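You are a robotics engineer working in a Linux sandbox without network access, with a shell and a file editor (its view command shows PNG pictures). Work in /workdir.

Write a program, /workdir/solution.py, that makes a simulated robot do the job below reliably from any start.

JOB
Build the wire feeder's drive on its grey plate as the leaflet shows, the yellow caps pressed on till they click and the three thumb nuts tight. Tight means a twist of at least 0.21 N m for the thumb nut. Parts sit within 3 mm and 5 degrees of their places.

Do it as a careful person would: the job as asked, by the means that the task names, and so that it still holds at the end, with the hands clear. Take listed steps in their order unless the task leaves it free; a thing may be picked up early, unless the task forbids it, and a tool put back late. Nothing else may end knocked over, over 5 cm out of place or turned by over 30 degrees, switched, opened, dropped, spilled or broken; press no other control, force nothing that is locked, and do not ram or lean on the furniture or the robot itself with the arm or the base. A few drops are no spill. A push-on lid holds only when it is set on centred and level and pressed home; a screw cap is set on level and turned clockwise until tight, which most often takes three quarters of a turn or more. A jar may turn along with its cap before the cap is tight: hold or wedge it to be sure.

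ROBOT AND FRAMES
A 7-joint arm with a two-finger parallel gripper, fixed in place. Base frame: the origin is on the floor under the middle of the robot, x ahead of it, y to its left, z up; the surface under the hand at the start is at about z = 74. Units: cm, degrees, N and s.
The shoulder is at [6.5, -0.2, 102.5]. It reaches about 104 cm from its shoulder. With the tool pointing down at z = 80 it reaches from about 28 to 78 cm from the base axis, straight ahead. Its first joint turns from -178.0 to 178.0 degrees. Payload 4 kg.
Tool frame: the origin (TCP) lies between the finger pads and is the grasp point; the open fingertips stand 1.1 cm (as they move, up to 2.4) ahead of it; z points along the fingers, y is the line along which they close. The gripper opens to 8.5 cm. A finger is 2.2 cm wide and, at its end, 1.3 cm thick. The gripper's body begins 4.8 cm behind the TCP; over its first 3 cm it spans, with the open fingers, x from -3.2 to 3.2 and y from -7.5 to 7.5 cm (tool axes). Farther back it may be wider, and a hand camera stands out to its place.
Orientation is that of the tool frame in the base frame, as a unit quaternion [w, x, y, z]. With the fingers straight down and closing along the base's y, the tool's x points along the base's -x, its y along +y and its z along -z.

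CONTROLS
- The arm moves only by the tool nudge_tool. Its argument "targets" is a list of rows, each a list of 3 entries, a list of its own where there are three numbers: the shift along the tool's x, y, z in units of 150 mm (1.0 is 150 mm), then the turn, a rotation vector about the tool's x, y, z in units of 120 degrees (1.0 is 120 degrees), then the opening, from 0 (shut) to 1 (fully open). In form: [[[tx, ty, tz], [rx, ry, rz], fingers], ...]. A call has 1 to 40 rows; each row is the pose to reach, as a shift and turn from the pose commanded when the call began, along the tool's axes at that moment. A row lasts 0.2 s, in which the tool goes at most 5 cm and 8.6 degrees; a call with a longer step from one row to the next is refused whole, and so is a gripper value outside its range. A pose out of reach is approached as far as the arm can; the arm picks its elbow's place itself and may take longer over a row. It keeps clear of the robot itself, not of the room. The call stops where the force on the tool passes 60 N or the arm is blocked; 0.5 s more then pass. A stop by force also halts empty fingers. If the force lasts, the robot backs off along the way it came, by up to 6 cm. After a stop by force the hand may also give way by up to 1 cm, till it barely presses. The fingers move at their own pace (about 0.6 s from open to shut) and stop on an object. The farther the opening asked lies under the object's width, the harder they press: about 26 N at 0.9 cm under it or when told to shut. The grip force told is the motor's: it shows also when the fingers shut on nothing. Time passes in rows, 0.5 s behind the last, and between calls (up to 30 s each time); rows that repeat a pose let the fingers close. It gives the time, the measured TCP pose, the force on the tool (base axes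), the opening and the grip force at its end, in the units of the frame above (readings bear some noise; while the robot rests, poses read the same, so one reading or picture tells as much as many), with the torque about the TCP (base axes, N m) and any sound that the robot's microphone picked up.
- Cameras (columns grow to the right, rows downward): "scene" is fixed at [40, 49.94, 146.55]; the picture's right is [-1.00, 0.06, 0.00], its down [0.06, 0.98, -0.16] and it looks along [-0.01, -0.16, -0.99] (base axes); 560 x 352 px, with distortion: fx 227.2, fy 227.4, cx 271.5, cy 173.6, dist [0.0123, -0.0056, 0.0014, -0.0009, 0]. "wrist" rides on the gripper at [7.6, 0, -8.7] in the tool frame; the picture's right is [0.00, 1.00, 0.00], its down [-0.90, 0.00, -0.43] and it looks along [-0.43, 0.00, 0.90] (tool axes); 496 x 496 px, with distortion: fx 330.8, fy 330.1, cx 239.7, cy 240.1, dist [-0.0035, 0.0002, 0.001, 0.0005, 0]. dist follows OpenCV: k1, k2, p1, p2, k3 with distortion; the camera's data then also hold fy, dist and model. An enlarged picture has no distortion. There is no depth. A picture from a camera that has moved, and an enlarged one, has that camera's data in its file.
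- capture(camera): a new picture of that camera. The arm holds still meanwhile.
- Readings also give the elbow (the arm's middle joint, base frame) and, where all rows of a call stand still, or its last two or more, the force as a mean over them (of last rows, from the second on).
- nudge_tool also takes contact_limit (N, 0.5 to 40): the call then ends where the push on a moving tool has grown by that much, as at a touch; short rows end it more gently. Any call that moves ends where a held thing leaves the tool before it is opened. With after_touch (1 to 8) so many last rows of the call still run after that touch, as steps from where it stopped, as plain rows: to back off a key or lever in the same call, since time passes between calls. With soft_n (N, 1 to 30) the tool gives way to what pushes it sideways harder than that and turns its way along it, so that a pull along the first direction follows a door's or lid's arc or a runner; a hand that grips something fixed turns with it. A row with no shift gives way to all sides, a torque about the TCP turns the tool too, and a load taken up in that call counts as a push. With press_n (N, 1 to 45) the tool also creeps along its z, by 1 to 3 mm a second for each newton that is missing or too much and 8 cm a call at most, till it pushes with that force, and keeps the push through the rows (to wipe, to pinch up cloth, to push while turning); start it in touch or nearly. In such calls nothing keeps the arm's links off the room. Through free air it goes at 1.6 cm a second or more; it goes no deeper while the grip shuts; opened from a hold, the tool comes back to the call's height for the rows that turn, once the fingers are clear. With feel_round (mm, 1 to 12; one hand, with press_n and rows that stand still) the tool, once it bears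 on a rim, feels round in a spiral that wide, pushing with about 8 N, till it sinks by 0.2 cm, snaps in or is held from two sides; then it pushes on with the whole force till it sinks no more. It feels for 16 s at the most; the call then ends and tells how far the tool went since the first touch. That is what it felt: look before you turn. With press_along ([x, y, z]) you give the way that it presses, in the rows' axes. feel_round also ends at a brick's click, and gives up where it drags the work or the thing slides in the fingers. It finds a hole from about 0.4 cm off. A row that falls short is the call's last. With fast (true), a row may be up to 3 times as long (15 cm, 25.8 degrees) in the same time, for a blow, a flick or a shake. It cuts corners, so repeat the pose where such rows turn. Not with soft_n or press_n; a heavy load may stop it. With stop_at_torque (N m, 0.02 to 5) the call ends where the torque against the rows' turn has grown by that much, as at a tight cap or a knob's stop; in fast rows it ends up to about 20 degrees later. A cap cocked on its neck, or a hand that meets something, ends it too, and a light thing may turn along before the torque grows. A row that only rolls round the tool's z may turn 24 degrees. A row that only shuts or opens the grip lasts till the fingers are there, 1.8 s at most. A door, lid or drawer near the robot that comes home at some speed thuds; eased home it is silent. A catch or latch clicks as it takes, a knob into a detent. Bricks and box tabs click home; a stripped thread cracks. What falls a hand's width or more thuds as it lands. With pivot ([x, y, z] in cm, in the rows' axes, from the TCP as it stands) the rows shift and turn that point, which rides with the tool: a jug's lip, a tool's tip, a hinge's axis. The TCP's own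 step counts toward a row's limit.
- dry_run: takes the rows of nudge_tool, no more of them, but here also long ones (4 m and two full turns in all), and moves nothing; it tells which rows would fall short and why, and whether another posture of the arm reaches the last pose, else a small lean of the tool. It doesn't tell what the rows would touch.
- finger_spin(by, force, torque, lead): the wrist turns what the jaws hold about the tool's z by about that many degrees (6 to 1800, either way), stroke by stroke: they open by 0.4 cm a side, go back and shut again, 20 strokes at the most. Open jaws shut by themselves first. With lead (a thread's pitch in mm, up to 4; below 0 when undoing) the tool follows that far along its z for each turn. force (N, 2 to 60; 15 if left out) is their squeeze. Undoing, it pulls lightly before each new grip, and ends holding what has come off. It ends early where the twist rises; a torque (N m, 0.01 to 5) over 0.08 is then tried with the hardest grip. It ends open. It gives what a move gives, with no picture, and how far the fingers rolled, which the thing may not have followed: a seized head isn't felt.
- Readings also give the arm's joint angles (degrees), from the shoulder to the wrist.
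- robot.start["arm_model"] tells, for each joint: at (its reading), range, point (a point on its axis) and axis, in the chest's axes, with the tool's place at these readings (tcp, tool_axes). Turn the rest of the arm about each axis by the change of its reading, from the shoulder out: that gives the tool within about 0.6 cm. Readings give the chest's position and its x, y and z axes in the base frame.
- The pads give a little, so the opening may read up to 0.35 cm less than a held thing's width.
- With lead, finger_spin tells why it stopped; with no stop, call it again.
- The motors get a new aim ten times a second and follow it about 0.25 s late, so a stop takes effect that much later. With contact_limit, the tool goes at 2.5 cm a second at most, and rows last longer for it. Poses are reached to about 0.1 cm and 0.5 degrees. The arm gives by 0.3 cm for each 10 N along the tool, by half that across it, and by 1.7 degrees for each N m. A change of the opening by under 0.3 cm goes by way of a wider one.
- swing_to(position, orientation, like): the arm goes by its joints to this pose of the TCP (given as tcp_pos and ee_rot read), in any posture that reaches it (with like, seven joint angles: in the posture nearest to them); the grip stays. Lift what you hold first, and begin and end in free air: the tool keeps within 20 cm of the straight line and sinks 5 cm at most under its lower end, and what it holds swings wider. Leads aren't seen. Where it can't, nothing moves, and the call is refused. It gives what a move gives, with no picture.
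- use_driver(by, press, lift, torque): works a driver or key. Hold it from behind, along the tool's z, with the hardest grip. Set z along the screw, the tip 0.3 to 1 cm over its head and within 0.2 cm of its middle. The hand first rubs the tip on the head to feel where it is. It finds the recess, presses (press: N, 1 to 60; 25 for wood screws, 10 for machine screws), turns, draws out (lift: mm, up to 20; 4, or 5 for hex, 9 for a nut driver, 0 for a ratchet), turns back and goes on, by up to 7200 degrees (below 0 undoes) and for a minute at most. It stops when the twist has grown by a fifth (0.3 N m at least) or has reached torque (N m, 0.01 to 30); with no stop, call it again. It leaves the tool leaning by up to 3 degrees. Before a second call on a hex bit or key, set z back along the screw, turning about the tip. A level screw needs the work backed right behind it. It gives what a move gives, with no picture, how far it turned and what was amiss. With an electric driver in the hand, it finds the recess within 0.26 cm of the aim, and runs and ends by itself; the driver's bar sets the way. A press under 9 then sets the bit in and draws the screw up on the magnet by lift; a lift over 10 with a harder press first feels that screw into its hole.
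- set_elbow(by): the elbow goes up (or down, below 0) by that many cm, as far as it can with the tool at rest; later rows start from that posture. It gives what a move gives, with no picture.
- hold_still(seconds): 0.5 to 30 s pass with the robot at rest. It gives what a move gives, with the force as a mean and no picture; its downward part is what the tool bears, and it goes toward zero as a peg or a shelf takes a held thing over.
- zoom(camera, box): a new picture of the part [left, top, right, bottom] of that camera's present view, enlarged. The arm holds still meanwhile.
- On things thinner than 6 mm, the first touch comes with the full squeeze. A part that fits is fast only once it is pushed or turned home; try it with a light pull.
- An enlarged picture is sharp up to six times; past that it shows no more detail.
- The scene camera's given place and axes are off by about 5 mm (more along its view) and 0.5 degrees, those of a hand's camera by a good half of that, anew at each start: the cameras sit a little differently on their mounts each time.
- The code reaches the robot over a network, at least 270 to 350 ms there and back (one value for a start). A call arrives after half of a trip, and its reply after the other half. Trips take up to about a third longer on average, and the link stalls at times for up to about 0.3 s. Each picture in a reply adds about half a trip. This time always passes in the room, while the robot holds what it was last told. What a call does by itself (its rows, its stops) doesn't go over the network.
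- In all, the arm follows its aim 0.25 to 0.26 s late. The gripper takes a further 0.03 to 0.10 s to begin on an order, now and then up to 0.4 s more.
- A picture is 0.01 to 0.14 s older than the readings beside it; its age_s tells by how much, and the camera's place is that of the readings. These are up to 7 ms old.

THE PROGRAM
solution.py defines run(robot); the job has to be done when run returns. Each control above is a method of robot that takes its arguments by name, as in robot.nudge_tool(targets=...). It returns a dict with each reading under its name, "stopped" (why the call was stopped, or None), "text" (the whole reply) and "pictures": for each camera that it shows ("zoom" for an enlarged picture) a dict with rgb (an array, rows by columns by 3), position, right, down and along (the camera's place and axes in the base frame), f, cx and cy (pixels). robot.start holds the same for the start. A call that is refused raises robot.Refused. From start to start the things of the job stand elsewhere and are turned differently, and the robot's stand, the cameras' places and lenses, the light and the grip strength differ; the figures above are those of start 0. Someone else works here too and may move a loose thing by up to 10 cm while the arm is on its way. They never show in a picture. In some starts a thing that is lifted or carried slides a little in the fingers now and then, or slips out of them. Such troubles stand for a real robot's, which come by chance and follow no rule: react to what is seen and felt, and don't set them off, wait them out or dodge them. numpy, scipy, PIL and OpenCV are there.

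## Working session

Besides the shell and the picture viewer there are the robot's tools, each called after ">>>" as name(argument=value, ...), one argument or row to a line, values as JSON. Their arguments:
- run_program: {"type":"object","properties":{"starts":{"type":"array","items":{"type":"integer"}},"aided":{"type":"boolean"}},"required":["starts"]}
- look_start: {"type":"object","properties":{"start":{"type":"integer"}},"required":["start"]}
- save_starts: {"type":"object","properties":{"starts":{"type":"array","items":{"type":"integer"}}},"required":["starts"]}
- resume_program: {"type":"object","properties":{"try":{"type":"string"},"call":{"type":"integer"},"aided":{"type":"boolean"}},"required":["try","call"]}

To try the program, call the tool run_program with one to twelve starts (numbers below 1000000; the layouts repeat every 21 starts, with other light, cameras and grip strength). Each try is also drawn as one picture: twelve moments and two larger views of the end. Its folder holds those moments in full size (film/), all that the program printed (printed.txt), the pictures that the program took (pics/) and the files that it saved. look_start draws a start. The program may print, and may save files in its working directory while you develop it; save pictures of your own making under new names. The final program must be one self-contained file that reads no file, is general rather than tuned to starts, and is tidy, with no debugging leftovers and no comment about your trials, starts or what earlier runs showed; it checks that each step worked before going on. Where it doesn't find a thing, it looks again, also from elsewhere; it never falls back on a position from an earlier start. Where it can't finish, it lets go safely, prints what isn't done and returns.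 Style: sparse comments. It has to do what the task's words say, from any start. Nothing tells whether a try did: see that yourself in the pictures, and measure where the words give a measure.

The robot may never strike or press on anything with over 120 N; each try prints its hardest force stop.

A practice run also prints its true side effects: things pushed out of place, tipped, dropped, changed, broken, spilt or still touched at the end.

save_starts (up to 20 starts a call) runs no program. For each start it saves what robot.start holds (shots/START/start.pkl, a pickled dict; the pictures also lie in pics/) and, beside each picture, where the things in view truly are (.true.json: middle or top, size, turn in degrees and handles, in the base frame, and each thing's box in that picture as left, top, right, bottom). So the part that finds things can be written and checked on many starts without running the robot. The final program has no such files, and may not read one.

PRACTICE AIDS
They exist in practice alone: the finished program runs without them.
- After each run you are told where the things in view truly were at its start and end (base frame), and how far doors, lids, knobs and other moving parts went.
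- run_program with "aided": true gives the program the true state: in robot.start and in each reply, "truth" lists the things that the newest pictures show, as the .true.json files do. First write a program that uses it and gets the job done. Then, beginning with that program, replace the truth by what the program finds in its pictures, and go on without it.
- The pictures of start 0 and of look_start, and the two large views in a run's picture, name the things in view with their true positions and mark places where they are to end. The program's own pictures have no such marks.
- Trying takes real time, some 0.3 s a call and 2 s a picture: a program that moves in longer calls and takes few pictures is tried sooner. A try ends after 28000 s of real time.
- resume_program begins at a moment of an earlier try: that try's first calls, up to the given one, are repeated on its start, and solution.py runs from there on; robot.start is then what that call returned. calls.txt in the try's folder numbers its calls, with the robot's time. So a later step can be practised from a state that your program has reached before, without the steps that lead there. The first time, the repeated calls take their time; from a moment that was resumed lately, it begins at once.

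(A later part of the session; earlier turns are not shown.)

```bash
cd /workdir; cat src/c_vision.py src/d_kin.py
```

```text
# ---------------------------------------------------------------- pictures

def given_pose(data):
    return frame(data["position"], np.stack([data["right"], data["down"], data["along"]], 1))


def grown(mask, by):
    size = 2 * abs(round(by)) + 1
    kernel = cv2.getStructuringElement(cv2.MORPH_ELLIPSE, (size, size))
    return (cv2.dilate if by > 0 else cv2.erode)(mask.astype(np.uint8), kernel) > 0


class Picture:
    def __init__(self, data, camera, tool=None, opening=None):
        self.rgb, self.camera, self.tool, self.opening = data["rgb"], camera, tool, opening
        self.K = np.array([[data["f"], 0, data["cx"]], [0, data["f"], data["cy"]], [0, 0, 1]])
        self.others = []    # (shape, pose) of what may hide a part, besides the hand
        self.smooth = cv2.GaussianBlur(np.sqrt(self.rgb.astype(np.float32) / 255), (0, 0), 0.9)

    @property
    def eye(self):
        return self.camera[:3, 3]

    @property
    def hand(self):
        return hand_shape(round(self.opening, 1)), self.tool

    @property
    def covers(self):
        return [self.hand] + self.others

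    @cached_property
    def tones(self):
        log = np.log(cv2.GaussianBlur(self.rgb.astype(np.float32), (0, 0), 0.9) + 4)
        return np.dstack([log[..., 0] - log[..., 1], log[..., 2] - log[..., 1], log[..., 1]])

    def density(self, point):
        """Pixels to the cm at that point."""
        return self.K[0, 0] / max(1.0, (point - self.eye) @ self.camera[:3, 2])

    def project(self, points):
        p = apply(inv(self.camera), points) @ self.K.T
        return p[..., :2] / np.maximum(p[..., 2:], 1e-3)

    def inside(self, uv, border=4):
        return ((uv > border) & (uv < np.array(self.rgb.shape[1::-1]) - 1 - border)).all(-1)

    def locate(self, uv, z):
        """Where the rays through these pixels meet the level z."""
        rays = np.c_[uv, np.ones(len(uv))] @ (self.camera[:3, :3] @ inv(self.K)).T
        return self.eye + rays * ((z - self.eye[2]) / np.minimum(rays[:, 2:], -1e-3))

    def homography(self, T):
        """Takes the x-y plane of T to pixels."""
        return self.K @ (inv(self.camera) @ T)[:3, [0, 1, 3]]

    def from_above(self, image, T, half, density):
        """The image redrawn on the x-y plane of T, 2 * half wide, with density pixels to the cm."""
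        grid = np.array([[1 / density, 0, -half], [0, 1 / density, -half], [0, 0, 1]])
        size = (round(2 * half * density) + 1,) * 2
        return cv2.warpPerspective(image, self.homography(T) @ grid, size, flags=cv2.INTER_LINEAR | cv2.WARP_INVERSE_MAP)

    def silhouette(self, shape, T, grow=0, scale=1.0):
        """The pixels that the shape covers, grown by so many pixels."""
        mask = np.zeros(np.round(np.array(self.rgb.shape[:2]) * scale).astype(int), np.uint8)
        local, near = inv(self.camera) @ T, 2.5
        for solid in shape.solids:
            p = apply(local, solid)
            ahead, behind = p[p[:, 2] > near][:, None], p[p[:, 2] <= near]
            cuts = ahead + (behind - ahead) * (ahead[..., 2:] - near) / (ahead - behind)[..., 2:]
            p = np.vstack([ahead[:, 0], cuts.reshape(-1, 3)]) @ self.K.T
            if len(p):
                uv = (p[:, :2] / p[:, 2:] + 0.5) * scale - 0.5
                cv2.fillConvexPoly(mask, cv2.convexHull(np.round(uv * 8).astype(np.int32)), 1, shift=3)
        return grown(mask, grow)

    def covered(self, grow):
        return grown(np.any([self.silhouette(*cover) for cover in self.covers], axis=0), grow)

    def nearest_edges(self, uv, normals, spread):
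        """How far along each normal the likeliest edge lies, and how clear it is (0 to 1)."""
        reach = int(2.5 * spread + 2)
        steps = np.arange(-reach, reach + 0.1, 0.5)
        profile = 0
        for aside in (-1.5, 0, 1.5):
            at = uv[:, None] + normals[:, None] * steps[:, None] + aside * normals[:, None, ::-1] * (-1, 1)
            at = at.astype(np.float32)
            profile += cv2.remap(self.smooth, at[..., 0], at[..., 1], cv2.INTER_CUBIC, None, cv2.BORDER_REPLICATE) / 3
        slope = np.linalg.norm(profile[:, 2:] - profile[:, :-2], axis=2)
        before, here, after = slope[:, :-2], slope[:, 1:-1], slope[:, 2:]
        merit = np.sqrt(here) * np.exp(-0.5 * (steps[2:-2] / spread) ** 2) * (here >= before) * (here > after)
        best = np.arange(len(uv)), merit.argmax(1)
        found = merit[best] > 0
        bend = np.minimum(before[best] - 2 * here[best] + after[best], -1e-9)
        offset = steps[2:-2][best[1]] + 0.25 * (before[best] - after[best]) / bend
        return offset * found, np.clip((here[best] - 0.007) / 0.025, 0, 1) * found


def edge_terms(picture, shape, T, spread):
    """Pixel offsets of the shape's edges, their weights, and their slopes for a shift and turn in its own frame."""
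    points, tangents = shape.edges(apply(inv(T), picture.eye))
    seen = picture.inside(picture.project(apply(T, points)))
    for cover, place in picture.covers:
        seen &= ~cover.hides(apply(inv(place) @ T, points), apply(inv(place), picture.eye), 0.08)
    points, tangents = points[seen], tangents[seen]
    if len(points) < 5:
        return np.zeros(0), np.zeros(0), np.zeros((0, 6))
    local = inv(picture.camera) @ T
    p, uv = apply(local, points), picture.project(apply(T, points))
    along = picture.project(apply(T, points + 0.01 * tangents)) - uv
    usable = np.linalg.norm(along, axis=1) > 0.003 * picture.K[0, 0] / p[:, 2]
    normals = unit(along)[:, ::-1] * (-1, 1)
    offsets, weights = picture.nearest_edges(uv, normals, spread)
    slope = np.c_[normals, -(normals * p[:, :2]).sum(1) / p[:, 2]] * picture.K[0, 0] / p[:, 2:] @ local[:3, :3]
    return offsets[usable], weights[usable], np.c_[slope, np.radians(np.cross(points, slope))][usable]


def robust_step(offsets, weights, slopes, spread, stiffness, drift):
    step = np.zeros(slopes.shape[1])
    scale = 0.5 * spread
    for _ in range(4):
        w = weights / (scale ** 2 + (offsets - slopes @ step) ** 2)
        step = np.linalg.solve(slopes.T @ (slopes * w[:, None]) + stiffness, slopes.T @ (w * offsets) - stiffness @ drift)
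    return step


def fit(pictures, shape, guess, doubt, reach=0.35, axes=None):
    """Moves the shape's edges onto those in the pictures; returns its pose and the share of edges that match.

    doubt is how far the guess may be off: three shifts and three turns, along axes (the base's if none).
    """
    R = guess[:3, :3] if axes is None else axes.T @ guess[:3, :3]
    mix = np.kron(np.eye(2), R) / np.array(doubt, float)[:, None]
    T = guess
    for spread in np.geomspace(max(2.0, reach * pictures[0].density(guess[:3, 3])), 1.5, 10):
        offsets, weights, slopes = map(np.concatenate, zip(*(edge_terms(p, shape, T, spread) for p in pictures)))
        if len(offsets) < 10:
            return T, 0.0
        moved = inv(guess) @ T
        step = robust_step(offsets, weights, slopes, spread, mix.T @ mix, np.r_[moved[:3, 3], turn_of(moved)])
        T = T @ pose(step[:3], step[3:])
    return T, float(np.mean(weights * (np.abs(offsets - slopes @ step) < 1.5)))


def find_plate(picture, around, top):
    """Matches the plate's outline, pockets and labels; returns its rough pose and the match's score."""
    density, half = 3.0, 45.0
    x, y = np.meshgrid(np.arange(-42, 43) / density, np.arange(-27, 40) / density)
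    on_plate = (np.abs(x) < 11.5) & (y > -6.5) & (y < 10.7)
    marks = 1.0 * ((np.abs(np.abs(x) - 9) < 2) & (np.abs(y + 5) < 0.7))
    marks -= 1.3 * ((np.abs(wrap(x, 8.3)) < 1) & (np.abs(y) < 1))
    marks = cv2.GaussianBlur(marks.astype(np.float32), (0, 0), 1.0)[9:-9, 9:-9]
    log = np.log(cv2.GaussianBlur(picture.rgb.astype(np.float32), (0, 0), 0.8) + 6)
    channels = np.dstack([log[..., 1], np.clip(log[..., 2] - log[..., 0], -0.5, 0.5), np.ones_like(log[..., 0])])
    best = None, -1.0
    for yaw in range(0, 360, 2):
        T = flat(*around[:2], top, yaw)
        grey, blue, shown = cv2.split(picture.from_above(channels, T, half, density))
        outline = cv2.matchTemplate(blue, on_plate.astype(np.float32), cv2.TM_CCOEFF_NORMED)
        detail = cv2.matchTemplate(grey, marks, cv2.TM_CCOEFF_NORMED)[9:-9, 9:-9]
        whole = cv2.erode(shown, np.ones(x.shape), anchor=(0, 0))[:len(outline), :outline.shape[1]] > 0.99
        _, score, _, (u, v) = cv2.minMaxLoc((outline + detail) / 2 * whole)
        if score > best[1]:
            best = T @ pose(((u + 42) / density - half, (v + 27) / density - half, 0)), score
    return best


def fit_plate_and_mount(pictures, plate):
    """Fits the plate's pose and the hand camera's error on its mount together; also returns the match."""
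    cameras = [p.camera for p in pictures]
    guess, error = plate, np.eye(4)
    stiffness = np.diag(1 / np.array([1, 1, 1, 0.01, 0.01, 2] + [0.4] * 6) ** 2)
    for spread in np.geomspace(9, 1.2, 14):
        terms = []
        for picture, camera in zip(pictures, cameras):
            picture.camera = camera @ error
            offsets, weights, slopes = edge_terms(picture, PLATE, plate, spread)
            B = inv(plate) @ picture.camera
            R, lever = B[:3, :3], np.radians(np.cross(B[:3, 3], B[:3, :3].T).T)
            terms.append((offsets, weights, np.c_[slopes, -slopes @ np.block([[R, lever], [0 * R, R]])]))
        offsets, weights, slopes = map(np.concatenate, zip(*terms))
        moved = inv(guess) @ plate
        drift = np.r_[moved[:3, 3], turn_of(moved), error[:3, 3], turn_of(error)]
        step = robust_step(offsets, weights, slopes, spread, stiffness, drift)
        plate, error = plate @ pose(step[:3], step[3:6]), error @ pose(step[6:9], step[9:])
    return plate, error, float(np.mean(weights * (np.abs(offsets - slopes @ step) < 1.5)))


def likeness(tones, tone, tolerance):
    return np.exp(-0.5 * np.minimum((((tones - np.float32(tone)) / np.float32(tolerance)) ** 2).sum(-1), 30))


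def table_tones(picture, wood):
    """The picture's tones less those of the table, and how much each pixel looks like the table."""
    tones = picture.tones - np.float32([*wood, 0])
    wooden = likeness(tones[..., :2], 0, (0.09, 0.1))
    if (wooden > 0.7).any():
        tones[..., 2] -= np.median(tones[wooden > 0.7, 2])
    glare = (picture.rgb[..., 1] > 247) | (tones[..., 2] > 0.5)
    return tones, wooden * np.clip(2.5 * (tones[..., 2] + 1.0), 0, 1) * ~glare


def find_leaflet(picture, plate, wood):
    """Matches the leaflet's front edge behind the plate; returns its pose and the match's score."""
    density, half = 2.0, 50.0
    x, y = np.meshgrid(np.arange(-50, 51) / density, np.arange(-8, 9) / density)
    pattern = np.float32(np.where(np.abs(x) < 21.2, np.sign(y), -1.0 * (y < 2)))
    tones, wooden = table_tones(picture, wood)
    evidence = likeness(tones, (-0.13, 0.17, 0.5), (0.1, 0.1, 0.7)) - wooden
    best = None, -1.0
    for yaw in range(-40, 41):
        T = plate @ flat(0, 30, -PLATE_HEIGHT, yaw)
        scores = cv2.matchTemplate(picture.from_above(evidence, T, half, density), pattern, cv2.TM_CCORR)
        _, score, _, (u, v) = cv2.minMaxLoc(scores / np.abs(pattern).sum())
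        if score > best[1]:
            best = T @ pose(((u + 50) / density - half, (v + 8) / density - half, 0)), score
    return best


def blobs(mask, least):
    """The mask's connected patches of at least so many pixels, the largest first."""
    count, labels, stats, _ = cv2.connectedComponentsWithStats(mask.astype(np.uint8))
    areas = stats[:, cv2.CC_STAT_AREA]
    return [labels == k for k in sorted(range(1, count), key=lambda k: -areas[k]) if areas[k] >= least]


def filled(mask, bridging):
    """The mask with its holes and its gaps of up to twice so many pixels closed."""
    mask = np.uint8(grown(mask, bridging))
    cv2.drawContours(mask, cv2.findContours(mask, cv2.RETR_EXTERNAL, cv2.CHAIN_APPROX_SIMPLE)[0], -1, 1, cv2.FILLED)
    return grown(mask, -bridging)


def table_mask(wooden):
    """The outline of the table top, with all that stands on it."""
    patches = blobs(grown(wooden > 0.6, -2), 1500)
    mask = np.zeros(wooden.shape, np.uint8)
    if patches:
        cv2.fillConvexPoly(mask, cv2.convexHull(cv2.findNonZero(np.any(patches, axis=0).astype(np.uint8))), 1)
    return mask > 0


def evidence_for(kind, tones, wooden):
    """From 1 where a pixel has the kind's colour to -1 where it shows the table."""
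    return likeness(tones, kind.tone, (*kind.tolerance, 1.1)) * (1 - wooden) - wooden


def changes(before, now, plate):
    """The pixels that show a new colour or edge, in two pictures of the plate from much the same place."""
    warp, size = now.homography(plate) @ inv(before.homography(plate)), now.rgb.shape[1::-1]
    old, new, kernel = cv2.warpPerspective(before.tones, warp, size, borderMode=cv2.BORDER_REPLICATE), now.tones, np.ones((5, 5))
    old += np.median((new - old)[now.silhouette(PLATE, plate)], axis=0)
    old_slope, new_slope = (np.hypot(*np.gradient(tones[..., 2])) for tones in (old, new))
    differs = (new > cv2.dilate(old, kernel) + 0.08) | (new < cv2.erode(old, kernel) - (0.08, 0.08, 0.5))
    return differs.any(-1) | (new_slope > 1.3 * cv2.dilate(old_slope, kernel) + 0.025)


def outline_guesses(picture, kind, sides, evidence, around):
    """For each side and turn of the kind, its best place near a point of the ground: (area explained, part)."""
    scale = min(1.0, 8 / picture.density(around))
    density = picture.density(around) * scale
    evidence = cv2.resize(evidence, None, fx=scale, fy=scale, interpolation=cv2.INTER_AREA)
    centre = picture.project(around + Z) * scale
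    v, u = np.indices(evidence.shape)
    if evidence[np.hypot(u - centre[0], v - centre[1]) < 1.2 * density].max(initial=0) < 0.5:
        return
    reach = round((0.6 * kind.shape.radius + 1) * density)
    evidence = np.pad(evidence, reach)
    within = np.hypot(*(np.indices((2 * reach + 1,) * 2) - reach)) <= reach
    for up in sides:
        lying = kind.shape.lying(up)
        for yaw in np.arange(0, kind.period or 1 if abs(up[2]) > 0.99 else 360, 10 if up[2] > 0.99 else 15):
            T = flat(*around, yaw) @ lying
            pattern = picture.silhouette(kind.shape, T, 0, scale)
            left, top, wide, high = cv2.boundingRect(pattern.astype(np.uint8))
            if wide:
                sums = cv2.matchTemplate(evidence[top:top + high + 2 * reach, left:left + wide + 2 * reach],
                                         np.float32(pattern[top:top + high, left:left + wide]), cv2.TM_CCORR)
                _, score, _, peak = cv2.minMaxLoc(sums * within)
                a, b = picture.locate((centre + [(0, 0), np.array(peak) - reach]) / scale, around[2] + 1)
                yield score, Thing(kind, shifted(T, b - a))


def alike(one, other, within=15):
    """Whether two parts are of one kind and turned much the same."""
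    turn = inv(one.T) @ other.T
    return (one.kind is other.kind and between(turn[:3, 2], Z) < within
            and abs(wrap(heading(turn[:3, 0]), one.kind.period or 1)) < within)


def best_few(guesses, count):
    """The best of the (score, part) pairs that differ from each other."""
    guesses, found = sorted(guesses, key=lambda guess: -guess[0]), []
    for _, thing in takewhile(lambda guess: guess[0] > 0.7 * guesses[0][0] and len(found) < count, guesses):
        if not any(alike(thing, other) for other in found):
            found.append(thing)
    return found


def refit(pictures, thing, tilt=3.0, height=0.1):
    """Corrects the pose of a loose part, whose tilt and height may be so far off; returns the match."""
    if thing.standing:
        doubt = (0.3, 0.3, 0.0003, 0.01, 0.01, 6 if thing.kind.period else 0.01)
    else:
        doubt = (0.4, 0.4, height, tilt, tilt, 8)
    thing.T, match = fit(pictures, thing.kind.shape, thing.T, doubt)
    return match


def shows_bore(picture, thing):
    """Whether the middle of a standing part's top is much darker than the rest of it."""
    top = thing.middle + (thing.middle[2] - thing.bottom) * Z
    u, v = picture.project([circle(top, 0.15), circle(top, 0.72)]).T.astype(np.float32)
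    middle, rest = np.median(cv2.remap(picture.tones[..., 2], u, v, cv2.INTER_LINEAR, None, cv2.BORDER_REPLICATE), axis=0)
    return rest - middle > 0.45


def raised(thing, picture, by):
    """The part, moved up along the line of sight."""
    ray = picture.eye - thing.middle
    return Thing(thing.kind, shifted(thing.T, ray * by / ray[2]))


def merit_of(picture, thing, evidence, match):
    """How much of the picture a part explains."""
    shape = thing.kind.shape
    area = evidence[picture.silhouette(*thing.body)].sum() / picture.density(thing.middle) ** 2
    length = len(shape.edges(apply(inv(thing.T), picture.eye))[0]) * shape.spacing
    return area * (1 + match) + 0.3 * length * (match - 0.5)


def identify(picture, around, wood, fallen, known):
    """The part that best explains what lies near a point of the table, or None. Fallen kinds may lie any way up."""
    tones, wooden = table_tones(picture, wood)
    free = table_mask(wooden) & ~picture.covered(2)
    for thing in known:
        free &= ~picture.silhouette(*thing.body, 2)
    evidence = {kind: evidence_for(kind, tones, wooden) * free for kind in KINDS.values()}
    guesses = best_few([guess for kind in evidence for guess in outline_guesses(picture, kind, [Z], evidence[kind], around)], 6)
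    for kind in fallen:
        guesses += best_few(outline_guesses(picture, kind, kind.sides[1:], evidence[kind], around), 30)
    best = 0.0, None
    for thing in guesses:
        if not thing.standing:
            refit([picture], thing, tilt=15, height=0.5)
            if thing.tilt < 20:
                continue
            thing = raised(thing, picture, around[2] - thing.bottom)
        match = refit([picture], thing)
        shown = picture.silhouette(*thing.body)
        rim = grown(shown, 0.3 * picture.density(around)) & ~shown & free
        merit = merit_of(picture, thing, evidence[thing.kind], match) * (1 if thing.standing else 0.9)
        if merit > best[0] and evidence[thing.kind][shown].mean() > 0.3:
            if match > (0.45 if wooden[rim].sum() > 0.45 * rim.sum() else 0.75):
                best = merit, thing
    return best[1]


def identify_on_plate(pictures, around, kind, changed, wood, likely):
    """A part that has fallen on the plate where the first picture has changed, or None. The likely poses are tried too."""
    top = pictures[0]
    like = likeness(table_tones(top, wood)[0], kind.tone, (*kind.tolerance, 0.6))
    evidence = np.float32(np.where(changed, 1.4 * like - 0.4, -0.6))
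    guesses = best_few(outline_guesses(top, kind, kind.sides, evidence, around), 30)
    things = [raised(guess, top, lift) for guess in guesses for lift in (0, 1.5, 3, 4.5)] + [Thing(kind, T) for T in likely]

    def merit(thing):
        match = refit(pictures, thing, tilt=15, height=1.0)
        return match * merit_of(top, thing, evidence, match) * (match > 0.5)

    best = max(sorted(things, key=merit)[-8:], key=merit, default=None)
    return best if best and merit(best) > 0 else None
# ---------------------------------------------------------------- kinematics

class Kinematics:
    def __init__(self, start):
        model = start["arm_model"]
        chest = frame(start["chest position"], np.array(start["chest axes"]).T)
        self.rest, self.range = np.array(model["at"]), np.array(model["range"])
        self.points = apply(chest, model["point"])
        self.axes = unit(model["axis"]) @ chest[:3, :3].T
        self.tool = chest @ frame(model["tcp"], np.array(model["tool_axes"]).T)
        self.shoulder = np.array([*self.points[0, :2], self.points[1, 2]])
        self.wrist = apply(inv(self.tool), self.points[5])
        self.span = norm(self.points[3] - self.points[1]) + norm(self.points[5] - self.points[3])

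    def forward(self, q):
        """The tool's pose, and the point and axis of each joint."""
        turns = Rotation.from_rotvec(self.axes * (q - self.rest)[:, None], degrees=True).as_matrix()
        T, points, axes = np.eye(4), [], []
        for R, point, axis in zip(turns, self.points, self.axes):
            points.append(apply(T, point))
            axes.append(T[:3, :3] @ axis)
            T[:3, 3] += T[:3, :3] @ (point - R @ point)
            T[:3, :3] = T[:3, :3] @ R
        return T @ self.tool, np.array(points), np.array(axes)

    def bearing(self, point):
        return heading(point - self.shoulder)

    def to_polar(self, T):
        """Bearing, radius, height, tilt (two numbers) and twist, all as seen from the shoulder."""
        bearing = self.bearing(T[:3, 3])
        R = inv(flat(0, 0, 0, bearing)) @ T
        tilt = turn_between(-Z, R[:3, 2])
        twist = heading((inv(pose(turn=tilt)) @ R)[:3, 0])
        return np.array([bearing, norm((T[:3, 3] - self.shoulder)[:2]), T[2, 3], *tilt[:2], twist])

    def from_polar(self, polar):
        bearing, radius, z, *tilt, twist = polar
        return flat(*self.shoulder[:2], z, bearing) @ pose((radius, 0, 0), (*tilt, 0)) @ tool_axes(twist)

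    def stretch(self, T):
        return norm(apply(T, self.wrist) - self.shoulder)

    def in_reach(self, T):
        return 27 < self.stretch(T) < self.span - 1.0

    def pulled_in(self, T):
        """The pose, moved toward the shoulder as far as it takes to reach it."""
        while self.stretch(T) > self.span - 1.0 and norm((T[:3, 3] - self.shoulder)[:2]) > 25:
            T = shifted(T, 0.5 * unit((self.shoulder - T[:3, 3]) * (1, 1, 0)))
        return T

    def solve(self, T):
        """Joint angles for T with the elbow up, or None."""
        if not self.in_reach(T):
            return None
        bearing = self.bearing(apply(T, self.wrist))
        q = np.array([bearing, 40, 0, 70, 0, 70, wrap(heading(T[:3, 0]) - bearing)], float)
        free = [0, 1, 3, 4, 5, 6]
        for _ in range(40):
            now, points, axes = self.forward(q)
            error = np.r_[T[:3, 3] - now[:3, 3], 30 * np.radians(turn_of(T @ inv(now)))]
            if norm(error) < 0.01:
                fits = (q > self.range[:, 0] + 6).all() and (q < self.range[:, 1] - 6).all()
                return q if fits and abs(q[4]) < 110 else None
            J = np.c_[np.cross(axes, now[:3, 3] - points), 30 * axes][free].T
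            step = np.degrees(np.linalg.solve(J.T @ J + 0.3 * np.eye(6), J.T @ error))
            q[free] += step * min(1.0, 20 / np.abs(step).max())
        return None

    def easy(self, T):
        """Whether T is reached with the wrist well bent and not rolled near its end."""
        q = self.solve(T)
        return q is not None and q[5] > 15 and abs(q[6]) < 155
```

```bash
cd /workdir; cat src/e_arm.py src/f_cell.py
```

```text
# ---------------------------------------------------------------- the arm

MOUNT = frame((7.63, 0, -8.66), np.array([[0, 1, 0], [-0.9027, 0, -0.4303], [-0.4303, 0, 0.9027]]).T)
FULL_OPENING = 8.5


class Setback(Exception):
    """A step didn't work out; it may be tried again."""


class Dropped(Setback):
    """The part is neither in the fingers nor in its place."""


def view_from(target, distance, yaw, lean):
    """The tool's pose at which the hand camera looks at target from that distance."""
    camera = tool_axes(yaw, lean) @ pose(turn=turn_of(MOUNT))
    return shifted(camera, target - distance * camera[:3, 2]) @ inv(MOUNT)


class Arm:
    def __init__(self, robot):
        self.robot, self.kin = robot, Kinematics(robot.start)
        self.lens = robot.start["pictures"]["wrist"]
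        self.heard = set()
        self.read(robot.start)
        self.aim, self.opening = self.tool, FULL_OPENING
        self.held = None    # its pose is in the tool frame
        self.offsets, self.bias, self.mount_error = [], np.zeros(6), np.eye(4)

    @property
    def turned_over(self):
        return self.joints[5] < 0 and abs(self.joints[4]) > 100

    def call(self, control, **arguments):
        try:
            return getattr(self.robot, control)(**arguments)
        except self.robot.Refused as refusal:
            raise Setback(f"{control} was refused ({refusal})") from refusal

    def read(self, reply):
        w, x, y, z = reply["ee_rot"]
        self.tool = frame(reply["tcp_pos"], Rotation.from_quat([x, y, z, w]).as_matrix())
        self.joints, self.width = np.array(reply["joint angles"]), reply["width"]
        self.heard.update(str(reply.get("heard", "")).replace(",", " ").split())
        return reply

    def settle(self, reply, goal):
        self.read(reply)
        arrived = not reply["stopped"] and norm((self.tool - goal)[:3, 3]) < 0.6
        self.aim = goal if arrived and norm(turn_of(inv(goal) @ self.tool)) < 2 else self.tool
        if self.held and (self.width < self.opening + 0.4 or "left the tool" in (reply["stopped"] or "")):
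            name, self.held = self.held.kind.name, None
            raise Dropped(f"the {name} slipped out of the fingers")
        return reply

    def targets(self, rows):
        """The (pose, opening) rows as the robot takes them; a turn runs on past half a turn without a jump."""
        found, last = [], np.zeros(3)
        for T, opening in rows:
            step = inv(self.aim) @ T
            turn = turn_of(step)
            last = min(turn, turn - 360 * unit(turn), key=lambda option: norm(option - last))
            found.append([(step[:3, 3] / 15).tolist(), (last / 120).tolist(), min(1.0, opening / FULL_OPENING)])
        return found

    def move(self, *goals, opening=None, pace=4.0, spin=8.2, rest=0, then=None, **options):
        """Straight lines through the goals, pace cm and spin degrees to a row; then is the opening to end with."""
        if opening is not None:
            self.opening = opening
        path = [self.aim]
        for goal in goals:
            at = path[-1]
            step = inv(at) @ goal
            n = max(1, math.ceil(norm(step[:3, 3]) / pace), math.ceil(norm(turn_of(step)) / spin))
            path += [blend(at, goal, k / n) for k in range(1, n + 1)]
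        rows = [(T, self.opening) for T in path[1:] + path[-1:] * rest]
        if then is not None:
            rows, self.opening = rows + [(path[-1], then)], then
        while True:
            piece = list(takewhile(lambda row: norm(turn_of(inv(self.aim) @ row[0])) < 170, rows[:40]))
            rows, end = rows[len(piece):], piece[-1][0]
            reply = self.settle(self.call("nudge_tool", targets=self.targets(piece), **options), end)
            if not rows or self.aim is not end:
                return reply

    def grip(self, opening):
        return self.move(self.aim, opening=max(0.0, opening), rest=1)

    def swing(self, goal):
        """Goes by the joints, into the posture with the elbow up."""
        x, y, z, w = Rotation.from_matrix(goal[:3, :3]).as_quat().tolist()
        self.settle(self.call("swing_to", position=goal[:3, 3].tolist(), orientation=[w, x, y, z],
                              like=self.kin.solve(goal).tolist()), goal)

    def can_follow(self, path):
        rows = [(T, self.opening) for T in path[::-math.ceil(len(path) / 40)][::-1]]
        return "fall short" not in self.call("dry_run", targets=self.targets(rows))["text"]

    def raise_elbow(self):
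        if abs(self.joints[2]) > 25:
            self.settle(self.call("set_elbow", by=20), self.aim)

    def look(self, points=None):
        """An enlarged picture of the points, or of the whole view. Its camera data also refine the tool's pose."""
        size = self.lens["rgb"].shape[0]
        low, side = np.zeros(2), size
        if points is not None:
            p = apply(inv(self.tool @ MOUNT @ self.mount_error), points)
            uv = p[:, :2] / np.maximum(p[:, 2:], 1) * self.lens["f"] + (self.lens["cx"], self.lens["cy"])
            uv = uv.clip(0, size)
            side = float(np.clip(np.ptp(uv, axis=0).max(), size / 6, size))
            low = ((uv.min(0) + uv.max(0) - side) / 2).clip(0, size - side)
        data = self.call("zoom", camera="wrist", box=[*low.tolist(), *(low + side).tolist()])["pictures"]["zoom"]
        given, read = given_pose(data), self.tool @ MOUNT
        self.offsets.append(np.r_[(given - read)[:3, 3], turn_of(given @ inv(read))])
        picture = Picture(data, given, opening=self.width)
        self.correct(picture, given)
        if self.bias.any():
            self.aim = blend(self.aim, picture.tool, 0.5)
        return picture

    def correct(self, picture, given):
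        camera = frame(given[:3, 3] - self.bias[:3], inv(pose(turn=self.bias[3:]))[:3, :3] @ given[:3, :3])
        picture.camera, picture.tool = camera @ self.mount_error, camera @ inv(MOUNT)

    def calibrate(self, pictures, plate):
        """Finds the camera data's offset from the readings, then the mount's error; returns the plate and match."""
        self.bias = np.mean(self.offsets, axis=0)
        for picture in pictures:
            self.correct(picture, picture.camera)
        plate, self.mount_error, match = fit_plate_and_mount(pictures, plate)
        return plate, match
# ---------------------------------------------------------------- what is where

EDGE_ZONE = 13.0


class Cell:
    """The plate, the leaflet and the parts, and ways for the hand between them."""

    def __init__(self, arm):
        self.arm, self.kin = arm, arm.kin
        self.plate = self.leaflet = self.wood = None
        self.loose, self.fitted = [], []
        self.fallen = set()     # kinds of which one may have been tipped over
        self.reference = None   # the plate from above, as the last step left it

    @property
    def table(self):
        return TABLE_HEIGHT if self.plate is None else self.plate[2, 3] - PLATE_HEIGHT

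    def on_table(self, x, y):
        return apply(self.plate, (x, y, -PLATE_HEIGHT))

    def below(self, point):
        return np.r_[point[:2], self.table]

    def inland(self, point):
        """How far a point lies from the bench's open edges."""
        return (apply(inv(self.plate), point)[:2] - OPEN_EDGES).min()

    def off_walls(self, tool):
        corners = np.vstack([WRIST.corners, hand_shape(FULL_OPENING).corners])
        return self.plate is None or (apply(inv(self.plate) @ tool, corners)[:, :2] < WALLS).all()

    def free_at(self, tool):
        """Whether the open hand can stand there with room to spare."""
        return self.kin.easy(tool) and self.off_walls(tool) and self.clearance(tool, FULL_OPENING, self.fixtures()) > 2

    def fixtures(self):
        found = [(PLATE, self.plate), (LEAFLET, self.leaflet)] + [thing.body for thing in self.fitted]
        return [(shape, T) for shape, T in found if T is not None]

    def obstacles(self, without=None):
        return self.fixtures() + [thing.body for thing in self.loose if thing is not without]

    @staticmethod
    def gap(shape, T, obstacles):
        """The least distance between a shape and the obstacles; at most 3."""
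        least, middle = 3.0, apply(T, shape.middle)
        for other, place in obstacles:
            if norm(apply(place, other.middle) - middle) < shape.radius + other.radius + least:
                least = min(least, other.distance(apply(inv(place) @ T, shape.skin)))
        return least

    def clearance(self, tool, opening, obstacles, load=None):
        """The room left around the hand and what it carries; the wrist is held to a wider margin."""
        gaps = [self.gap(hand_shape(round(opening, 1)), tool, obstacles), self.gap(WRIST, tool, obstacles) - 0.5]
        return min(gaps + ([self.gap(load.kind.shape, tool @ load.T, obstacles)] if load else []))

    def way(self, start, end, bow):
        """Polar poses from start to end, bowed outward by so much and as low as clears everything; or None."""
        arm, change = self.arm, np.abs(end - start)
        count = math.ceil(max(change[0] / 3, change[1] / 3.5 + abs(bow), (change[3:].sum() + change[0]) / 7.5, 1))
        stops = np.linspace(start, end, count + 1)
        stops[:, 1] += bow * np.sin(np.linspace(0, np.pi, count + 1))
        if arm.held:
            stops[1:-1, 2] = min(start[2], end[2])
        obstacles = self.obstacles() + [(TABLE, pose(self.table * Z))]
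        for stop in stops:
            while True:
                T = self.kin.pulled_in(self.kin.from_polar(stop))
                if self.kin.in_reach(T) and self.clearance(T, arm.opening, obstacles, arm.held) > 1.8:
                    break
                stop[2] += 1.5
                if stop[2] > self.table + 50:
                    return None
        if not all(self.off_walls(self.kin.pulled_in(self.kin.from_polar(stop))) for stop in stops[2:-2]):
            return None
        apart = np.abs(np.subtract.outer(np.arange(count + 1), np.arange(count + 1)))
        stops[:, 2] = (stops[:, 2] - 5 * np.maximum(0, apart - 1)).max(1)
        return stops

    def load_at(self, tool):
        return Thing(self.arm.held.kind, tool @ self.arm.held.T)

    def hazard(self, tool):
        """What a slip would cost there: the more, the deeper the fall and the nearer the bench's edge."""
        load = self.load_at(tool)
        return (max(0.0, load.bottom - self.table) + 0.5) * (EDGE_ZONE / np.clip(self.inland(load.middle), 1, EDGE_ZONE)) ** 2

    def way_inland(self, goal):
        """Short steps of the least hazard that take the held part from the bench's edge; none if there is no such way."""
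        arm, obstacles = self.arm, self.obstacles()
        queue, seen = [(0.0, 0.0, [(0, 0, 0)])], set()

        def at(node):
            return shifted(arm.aim, 1.5 * self.plate[:3, :3] @ node)

        while queue and len(seen) < 4000:
            _, cost, nodes = heappop(queue)
            if nodes[-1] in seen:
                continue
            seen.add(nodes[-1])
            T = at(nodes[-1])
            room = self.clearance(T, arm.width, obstacles, arm.held)
            if len(nodes) > 1 and not (room > 0.2 and self.kin.in_reach(T)):
                continue
            if self.inland(self.load_at(T).middle) > EDGE_ZONE:
                return [at(node) for node in nodes[1:]]
            cost += self.hazard(T) + 6 * max(0.0, 1.5 - room)
            for step in (X, Y, Z, -X, -Y, -Z):
                node = tuple(nodes[-1] + step)
                if node[2] >= 0:
                    heappush(queue, (cost + 0.8 * norm((at(node) - goal)[:2, 3]), cost, nodes + [node]))
        return []

    def draw_in(self, goal):
        """Keeps a part that was picked up near the bench's edge just over the table until it is well away from it."""
        path = self.way_inland(goal) if self.load_at(self.arm.aim).bottom < self.table + 2 else []
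        if path and self.arm.can_follow(path):
            self.arm.move(*path, contact_limit=5)

    def route(self, goal):
        """Round the shoulder to the goal, or None. A part is carried low, and beside things rather than over them."""
        start, end = (self.kin.to_polar(T) for T in (self.arm.aim, goal))
        roll = self.arm.joints[4] + self.arm.joints[6]
        start[5] = roll + wrap(start[5] - roll)
        ways = (stops for stops in (self.way(start, end, bow) for bow in (0, 6, -6, -14)) if stops is not None)
        if self.arm.held:
            ways = sorted(ways, key=lambda stops: sum(self.hazard(self.kin.from_polar(stop)) for stop in stops))
        for stops in ways:
            for lift in (0, 8, 18):
                path = [self.kin.pulled_in(shifted(self.kin.from_polar(stop), lift * Z)) for stop in stops] + [goal]
                if self.arm.can_follow(path):
                    return path[:1] * 2 + path[1:-1] + path[-2:]
        return None

    def right_wrist(self):
        """Turns the wrist back, high over the plate, if it has come out of a lean the wrong way round."""
        arm, middle = self.arm, self.plate[:3, 3]
        own, *_, twist = self.kin.to_polar(arm.aim)
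        high = [self.kin.from_polar([bearing, 46, self.table + 36, 0, 0, twist]) for bearing in (own, self.kin.bearing(middle))]
        arm.move(shifted(arm.aim, 8 * Z), *high)
        with suppress(Setback):
            arm.swing(self.viewpoint(middle, 44))

    def travel(self, goal, again=True):
        if self.arm.held:
            self.draw_in(goal)
        elif self.arm.turned_over and self.plate is not None:
            self.right_wrist()
        path = self.route(goal)
        if path is None:
            raise Setback("there is no clear way for the hand")
        stopped = self.arm.move(*path, pace=2.5 if self.arm.held else 4.5)["stopped"]
        if norm((self.arm.aim - goal)[:3, 3]) < 0.01:
            self.arm.raise_elbow()
        elif again and not stopped:
            print("The arm ended short of its goal and goes on from there.")
            self.travel(goal, again=False)
        else:
            raise Setback("the arm didn't get there")

    def viewpoint(self, point, distance):
        """A reachable pose that shows the point in the upper half of the picture, as steeply as can be."""
        for lean in (*range(15, 65, 5), 10, 5, 0):
            T = view_from(point, distance, self.kin.bearing(point), lean) @ pose((-4, 0, 0))
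            if self.free_at(T):
                return T
        raise Setback("the place can't be looked at")

    def look(self, points=None):
        picture, held = self.arm.look(points), self.arm.held
        picture.others = self.fixtures() + ([(held.kind.shape, picture.tool @ held.T)] if held else [])
        return picture

    def locate_plate(self, scene):
        """Finds the plate, first where the scene camera shows it, else by looking round with the hand's."""
        top = TABLE_HEIGHT + PLATE_HEIGHT
        guess, _ = find_plate(scene, scene.locate([scene.K[:2, 2]], top)[0], top)
        around = [apply(flat(*self.kin.shoulder[:2], top, bearing), (45, 0, 0)) for bearing in (0, 35, 70, -35)]
        for point in [apply(guess, (0, 2, 0))] + around:
            T = view_from(point, 46, self.kin.bearing(point), 27)
            if not self.kin.easy(T):
                continue
            try:
                self.arm.swing(T)
            except Setback:
                self.travel(T)
            picture = self.arm.look()
            plate, score = find_plate(picture, point, top)
            plate, match = fit([picture], PLATE, plate, (1, 1, 0.5, 0.01, 0.01, 3), 0.5)
            if score > 0.5 and match > 0.6:
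                self.plate = plate
                return picture
        raise Setback("the plate wasn't found")

    def set_up(self, scene):
        """Finds the plate, the table's colour and the leaflet, and calibrates the hand camera on the plate."""
        overview = self.locate_plate(scene)
        uv = overview.project([self.on_table(x, y) for x in range(-36, 37, 2) for y in range(-12, 22, 2) if abs(x) > 15])
        u, v = uv[overview.inside(uv)].astype(int).T
        self.wood = np.median(overview.tones[v, u, :2][~overview.covered(0)[v, u]], axis=0)
        self.locate_leaflet(overview)
        pictures, ahead = [overview], heading(self.plate[:3, 1])
        corners = apply(self.plate, [(x, y, 0) for x in (-11.5, 11.5) for y in (-6.5, 8)])
        for x, yaw, lean in ((0, 0, 45), (-9, 0, 0), (0, 80, 0), (9, 0, 0), (0, -80, 0)):
            T = view_from(apply(self.plate, (x, 1, 0)), 25, ahead + yaw, lean)
            if self.kin.easy(T):
                self.travel(T)
                pictures.append(self.arm.look(corners))
        self.plate, match = self.arm.calibrate(pictures, self.plate)
        if match < 0.65:
            raise Setback("the plate's pose isn't certain")
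        self.locate_leaflet(overview)
        self.reference = self.view_plate()

    def locate_leaflet(self, picture):
        leaflet, score = find_leaflet(picture, self.plate, self.wood)
        self.leaflet = leaflet if score > 0.4 else None

    def view_plate(self):
        self.arm.opening = FULL_OPENING
        self.travel(self.viewpoint(apply(self.plate, (0, 2, 0)), 36))
        return self.look(apply(self.plate, [(x, y, 3) for x in (-12.5, 12.5) for y in (-7.5, 12)]))

    def overlap(self, one, other):
        if norm(one.middle - other.middle) < 1.4 and one.kind is other.kind:
            return True
        return any(self.gap(*a.body, [b.body]) < -0.4 or b.kind.shape.distance(apply(inv(b.T) @ a.T, a.kind.shape.cores)) < 0
                   for a, b in ((one, other), (other, one)))

    def add(self, thing):
        """Notes a loose part, in place of any that it overlaps."""
        self.loose = [other for other in self.loose if not self.overlap(thing, other)] + [thing]

    def scan(self):
        """Takes a picture, forgets the parts that have left their places on the table and adds the new ones."""
        picture = self.look()
        tones, wooden = table_tones(picture, self.wood)
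        covered = picture.covered(4)
        for thing in list(self.loose):
            shown = picture.silhouette(*thing.body)
            if picture.inside(picture.project(thing.middle), 10) and (shown & ~covered).sum() > 0.5 * shown.sum():
                colour = evidence_for(thing.kind, tones, wooden)[shown & ~covered].mean()
                if colour < 0.1 and refit([picture], replace(thing)) < 0.6:
                    self.loose.remove(thing)
        cut = picture.silhouette(*picture.hand, 7) | ~np.pad(np.ones(np.array(covered.shape) - 6, bool), 3)
        if self.arm.held:
            cut |= picture.silhouette(*picture.others[-1], 7)
        pixels = picture.K[0, 0] / (picture.eye[2] - self.table)
        strange = grown(grown(wooden < 0.25, -1), 1) & table_mask(wooden) & ~covered
        for _ in range(2):
            known = list(self.loose)
            for thing in known:
                strange &= ~picture.silhouette(*thing.body, 0.5 * pixels)
            for blob in blobs(strange, 1.0 * pixels ** 2):
                _, depth, _, middle = cv2.minMaxLoc(cv2.distanceTransform(np.uint8(blob), cv2.DIST_L2, 3))
                if not (blob & cut).any() and depth > 0.3 * pixels and blob.sum() < 120 * pixels ** 2:
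                    if not self.examine(picture.locate([middle], self.table + 1)[0] - Z):
                        strange &= ~blob
        return picture

    def examine(self, point):
        picture = self.look(circle(point + Z, 8))
        known = [replace(thing) for thing in self.loose if norm(thing.middle - point) < 10]
        thing = identify(picture, point, self.wood, self.fallen, [thing for thing in known if refit([picture], thing) > 0.65])
        if thing and self.gap(*thing.body, self.fixtures()) > -2:
            self.add(thing)
            return thing
        return None

    def scan_plate(self, kind):
        """Looks for a part of that kind that has fallen on the plate; returns it or None."""
        pictures = [self.view_plate()]
        top = pictures[0]
        density = top.density(self.plate[:3, 3])
        changed = filled(changes(self.reference, top, self.plate) & ~top.silhouette(*top.hand, 8), 0.3 * density)
        on_plate = top.silhouette(PLATE, self.plate, -3)
        patches = blobs(grown(grown(changed, -0.2 * density), 0.2 * density), 1.5 * density ** 2)
        patches = [patch for patch in patches if on_plate[patch].mean() > 0.3]
        if not patches:
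            return None
        point = top.locate([np.argwhere(patches[0]).mean(0)[::-1]], self.plate[2, 3] + 1)[0] - Z
        for yaw in (-65, 65, 0):
            T = view_from(point + 2 * Z, 26, self.kin.bearing(point) + yaw, -10)
            if len(pictures) < 3 and self.free_at(T):
                self.travel(T)
                pictures.append(self.look(circle(point + 2 * Z, kind.shape.radius + 4)))
        places = [self.plate @ step.place for step in STEPS[len(self.fitted):] if step.kind is kind]
        return identify_on_plate(pictures, point, kind, changed & grown(patches[0], density), self.wood, places)

    def search(self, wanted, near=None, distance=44):
        """Looks over the table, starting near a point if given, until wanted() holds."""
        spots = [(-36, 14), (-36, -6), (0, -10), (0, 17), (36, -6), (36, 14), (20, 24), (-20, 24), (-48, 28), (48, 28),
                 (18, 2), (-18, 2), (-52, 0), (52, 0)]
        points = [self.on_table(*spot) for spot in spots]
        if near is not None:
            points = [near] + sorted(points, key=lambda point: norm(point - near))
        for point in points:
            if wanted():
                break
            with suppress(Setback):
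                self.travel(self.viewpoint(point, distance))
                self.scan()
        return wanted()
```

```bash
cd /workdir; cat src/g_plan.py
```

```text
# ---------------------------------------------------------------- grasps

STAND_OFF = 9.0
RELEASE = 0.6


def pinch_grasps(kind, up, pinch, axis, approach):
    """(merit, grasp) for a few places of the pads that clear the table now, and nearly so when the part is set down."""
    shape, tip = kind.shape, finger_tip(pinch.width)
    R = np.c_[np.cross(axis, approach), axis, approach]
    patch, skin, centre = pinch.patch @ R, shape.skin @ R, shape.centre_of_mass @ R
    low, high, y = patch.min(0), patch.max(0), patch[0, 1]
    x, z = (m.ravel() for m in np.meshgrid(np.arange(low[0] - 0.6, high[0] + 0.7, 0.2), np.arange(low[2] + 0.4, high[2] + 1.3, 0.1)))

    def under_pads(points, margin):
        depth = z[:, None] - points[:, 2]
        return (np.abs(x[:, None] - points[:, 0]) < 1.1 + margin) & (depth > -margin) & (depth < 3.5 + 30 * max(0, margin))

    covered = pinch.size * under_pads(patch, -0.15).mean(1)
    blocked = under_pads(skin[np.abs(np.abs(skin[:, 1] - y) - pinch.width / 2 - 1.05) < 0.9], 0.15).any(1)
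    ups = np.vstack([up, shape.rests]) @ R
    floors = (shape.corners @ R @ ups.T).min(0)
    origins = np.c_[x, np.full_like(x, y), z - tip]
    lowest = np.minimum((hand_shape(round(pinch.width, 1)).corners @ ups.T).min(0) - 0.3 * np.abs(ups[:, 1]),
                        (WRIST.corners @ ups.T).min(0) - 1.0)
    leans = np.degrees(np.arccos(np.clip(-ups[:, 2], -1, 1)))
    drops = np.maximum(0, 0.2 + floors - lowest - origins @ ups.T)
    clear = (drops < 0.9) & (leans < 62) & (np.abs(ups[:, 1]) < 0.6)
    costs = 0.012 * leans + np.abs(ups[:, 1]) + 3 * drops
    merits = np.minimum(covered, 1.2) - 0.15 * np.hypot(x - centre[0], y - centre[1]) - 0.02 * (z - low[2]) - costs[:, 0]
    merits = np.where(clear[:, 1:] & (clear[:, 0] & (drops[:, 0] == 0) & ~blocked & (covered > 0.25))[:, None],
                      merits[:, None] + 10 * shape.rests @ kind.best_up - costs[:, 1:], -np.inf)
    for best in {np.argmax(merits + bias[:, None]) for bias in (0 * x, x, -x, -2 * z)}:
        n, rest = divmod(best, len(shape.rests))
        if merits[n, rest] > -np.inf:
            yield merits[n, rest], Grasp(pinch.width, frame(R @ origins[n], R), rest=shape.rests[rest])


@lru_cache(None)
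def turning_grasps(kind, up):
    """(merit, grasp) for the ways to take a part that lies with that side up, the best first."""
    up, found = unit(up), []
    for pinch in kind.pinches:
        for axis in pinch.axes[np.abs(pinch.axes @ up) < 0.6]:
            for lean in range(-60, 61, 10):
                approach = apply(pose(turn=axis * lean), unit(axis * (axis @ up) - up))
                found += pinch_grasps(kind, up, pinch, axis, approach)
    return sorted(found, key=lambda pair: -pair[0])


def canted(thing, ranked):
    """The grasps tipped a little toward one finger, for more reach or room."""
    for merit, grasp in ranked:
        pads = pose((0, 0, finger_tip(grasp.width) - 0.5))
        for cant in (-10, 10):
            hold = grasp.hold @ pads @ pose(turn=(cant, 0, 0)) @ inv(pads)
            if apply(thing.T @ hold, hand_shape(round(grasp.width + 1.6, 1)).corners)[:, 2].min() > thing.bottom + 0.2:
                yield merit, replace(grasp, hold=hold)


class Planner:
    def __init__(self, cell):
        self.cell, self.kin = cell, cell.kin
        self.failed = []    # poses of the tool at which a grasp has come to nothing
        self.used = []      # where parts have been set down

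    def twist(self, T):
        return abs(self.kin.to_polar(T)[5])

    def next_step(self, kind):
        return next((step for step in STEPS[len(self.cell.fitted):] if step.kind is kind), None)

    def leeway(self, tool, opening, obstacles, way):
        """The least distance of the hand from the obstacles as it comes and goes along way."""
        least = 3.0
        for k in (0, 1.5, 3.5, 6, STAND_OFF):
            least = min(least, self.cell.clearance(shifted(tool, way * k), opening, obstacles))
            if least < 0:
                break
        return least

    def room(self, tool, opening, obstacles, way):
        """The leeway, or below zero where the arm can't bring the hand."""
        ends = tool, shifted(tool, way * STAND_OFF)
        if self.twist(tool) > 168 or not all(self.kin.in_reach(end) and self.cell.off_walls(end) for end in ends):
            return -1.0
        return self.leeway(tool, opening, obstacles, way)

    def seating(self, step, hold, width, margin=0.12):
        """The part's pose in its place, turned so that the hand has the most room, and that turn's merit."""
        obstacles, best = self.cell.obstacles(), (None, -np.inf)
        for yaw in np.arange(0, 360, step.kind.period or 5):
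            place = self.cell.plate @ step.place @ flat(0, 0, 0, yaw)
            twist = self.twist(place @ hold)
            if twist < 150 and 0.45 - 0.001 * twist > best[1]:
                room = self.room(place @ hold, width + RELEASE, obstacles, Z)
                merit = min(room, 0.45) - 0.001 * twist
                if room > margin and merit > best[1]:
                    best = place, merit
        return best

    def workable(self, thing, ranked, margin=0.22):
        """Those of the (merit, grasp) pairs for which the hand has room where the part lies."""
        obstacles = self.cell.obstacles(without=thing)
        for merit, grasp in ranked:
            tool = thing.T @ grasp.hold
            if any(norm((tool - other)[:3, 3]) < 1 and norm(turn_of(inv(other) @ tool)) < 20 for other in self.failed):
                continue
            for opening in (min(FULL_OPENING, grasp.width + 1.6), grasp.width + 0.7):
                room = self.room(tool, opening, obstacles, -tool[:3, 2])
                if room > margin and self.cell.clearance(tool, opening, [thing.body]) > 0.08:
                    if self.kin.solve(tool) is not None:
                        merit += min(room, 1.0) + 0.5 * (opening - grasp.width) + self.kin.easy(tool)
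                        yield merit, replace(grasp, opening=opening)
                    break

    def fitting_grasp(self, thing, margin=0.22):
        step = self.next_step(thing.kind)
        if not (step and thing.standing):
            return None
        ranked = [(-0.003 * self.twist(thing.T @ grasp.hold) - 0.5 * grasp.hold[2, 3], grasp) for grasp in thing.kind.grasps]
        ranked = [(merit + (3 * self.seating(step, grasp.hold, grasp.width)[1] if thing.kind.period else 0), grasp)
                  for merit, grasp in self.workable(thing, ranked, margin)]
        merit, grasp = max(ranked, key=lambda pair: pair[0], default=(-np.inf, None))
        return grasp if merit > -np.inf else None

    def moving_grasp(self, thing):
        """A grasp with which to set the part down elsewhere, as nearly upright as can be."""
        ranked = [(merit - 0.003 * self.twist(thing.T @ grasp.hold), grasp) for merit, grasp in turning_grasps(thing.kind, thing.up)]
        ranked.sort(key=lambda pair: -pair[0])
        for options in (ranked, canted(thing, ranked)):
            found = list(islice(self.workable(thing, options), 25))
            if found:
                return max(found, key=lambda pair: pair[0])[1]
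        return None

    def choose(self, things):
        """One of the parts with a grasp for it, or else a neighbour that is in the way, to be set aside."""
        for thing in things:
            grasp = self.fitting_grasp(thing) or self.moving_grasp(thing)
            if grasp:
                return thing, grasp
        for other in sorted(self.cell.loose, key=lambda other: norm(other.middle - things[0].middle)):
            if other not in things and self.cell.gap(*other.body, [things[0].body]) < 3:
                grasp = self.moving_grasp(other)
                if grasp:
                    return other, grasp
        self.failed.clear()
        raise Setback(f"the {things[0].kind.name} can't be grasped where it lies")

    def promising(self, thing):
        """Whether the part could be fitted from where it lies, or at least turned more upright."""
        if thing.standing:
            grasp = self.fitting_grasp(thing, 0.7)
            return grasp is not None and self.kin.easy(thing.T @ grasp.hold)
        better = [pair for pair in turning_grasps(thing.kind, thing.up) if (pair[1].rest - thing.up) @ thing.kind.best_up > 0.15]
        return any(self.kin.easy(thing.T @ grasp.hold) for _, grasp in self.workable(thing, better[:60], 1.0))

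    def resting_place(self, rest):
        """A free place on the table where the held part can be set down with that side up and taken again."""
        cell, arm, held = self.cell, self.cell.arm, self.cell.arm.held
        obstacles, lying = cell.obstacles(), held.kind.shape.lying(rest)
        spots = [cell.on_table(side * x, y) for side in (-1, 1) for x in range(20, 49, 3) for y in range(-3, 25, 3)]
        spots.sort(key=lambda spot: norm(spot - arm.aim[:3, 3]) + 3 * abs(norm((spot - self.kin.shoulder)[:2]) - 53)
                   + 6 * sum(norm(spot - other) < 4 for other in self.used))

        def places(margin, step):
            for spot in spots:
                ahead = self.kin.bearing(spot) - heading((lying @ inv(held.T))[:3, 0])
                for yaw in sorted(range(-135, 136, step), key=abs):
                    thing = Thing(held.kind, flat(*spot, ahead + yaw) @ lying)
                    tool = thing.T @ inv(held.T)
                    if (cell.gap(*thing.body, obstacles) > margin and self.room(tool, arm.width + 1.2, obstacles, Z) > 0.8
                            and self.kin.easy(tool)):
                        yield thing

        def within_reach(thing):
            return cell.route(shifted(thing.T @ inv(held.T), 4 * Z)) is not None

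        others = []
        for thing in islice(chain(places(2.9, 45), places(1.2, 15)), 60):
            if not self.promising(thing):
                others.append(thing)
            elif within_reach(thing):
                return thing.T
        for thing in filter(within_reach, others):
            return thing.T
        raise Setback("there is no room to set the part down")

    def sweep(self, tool, opening):
        """How far the hand can roll back and forth about the fingers."""
        obstacles = self.cell.obstacles()

        def free(turn):
            return self.room(tool @ pose(turn=(0, 0, turn)), opening, obstacles, Z) > 0.2

        return [side * 5 * len(list(takewhile(free, range(5 * side, 55 * side, 5 * side)))) for side in (-1, 1)]
```

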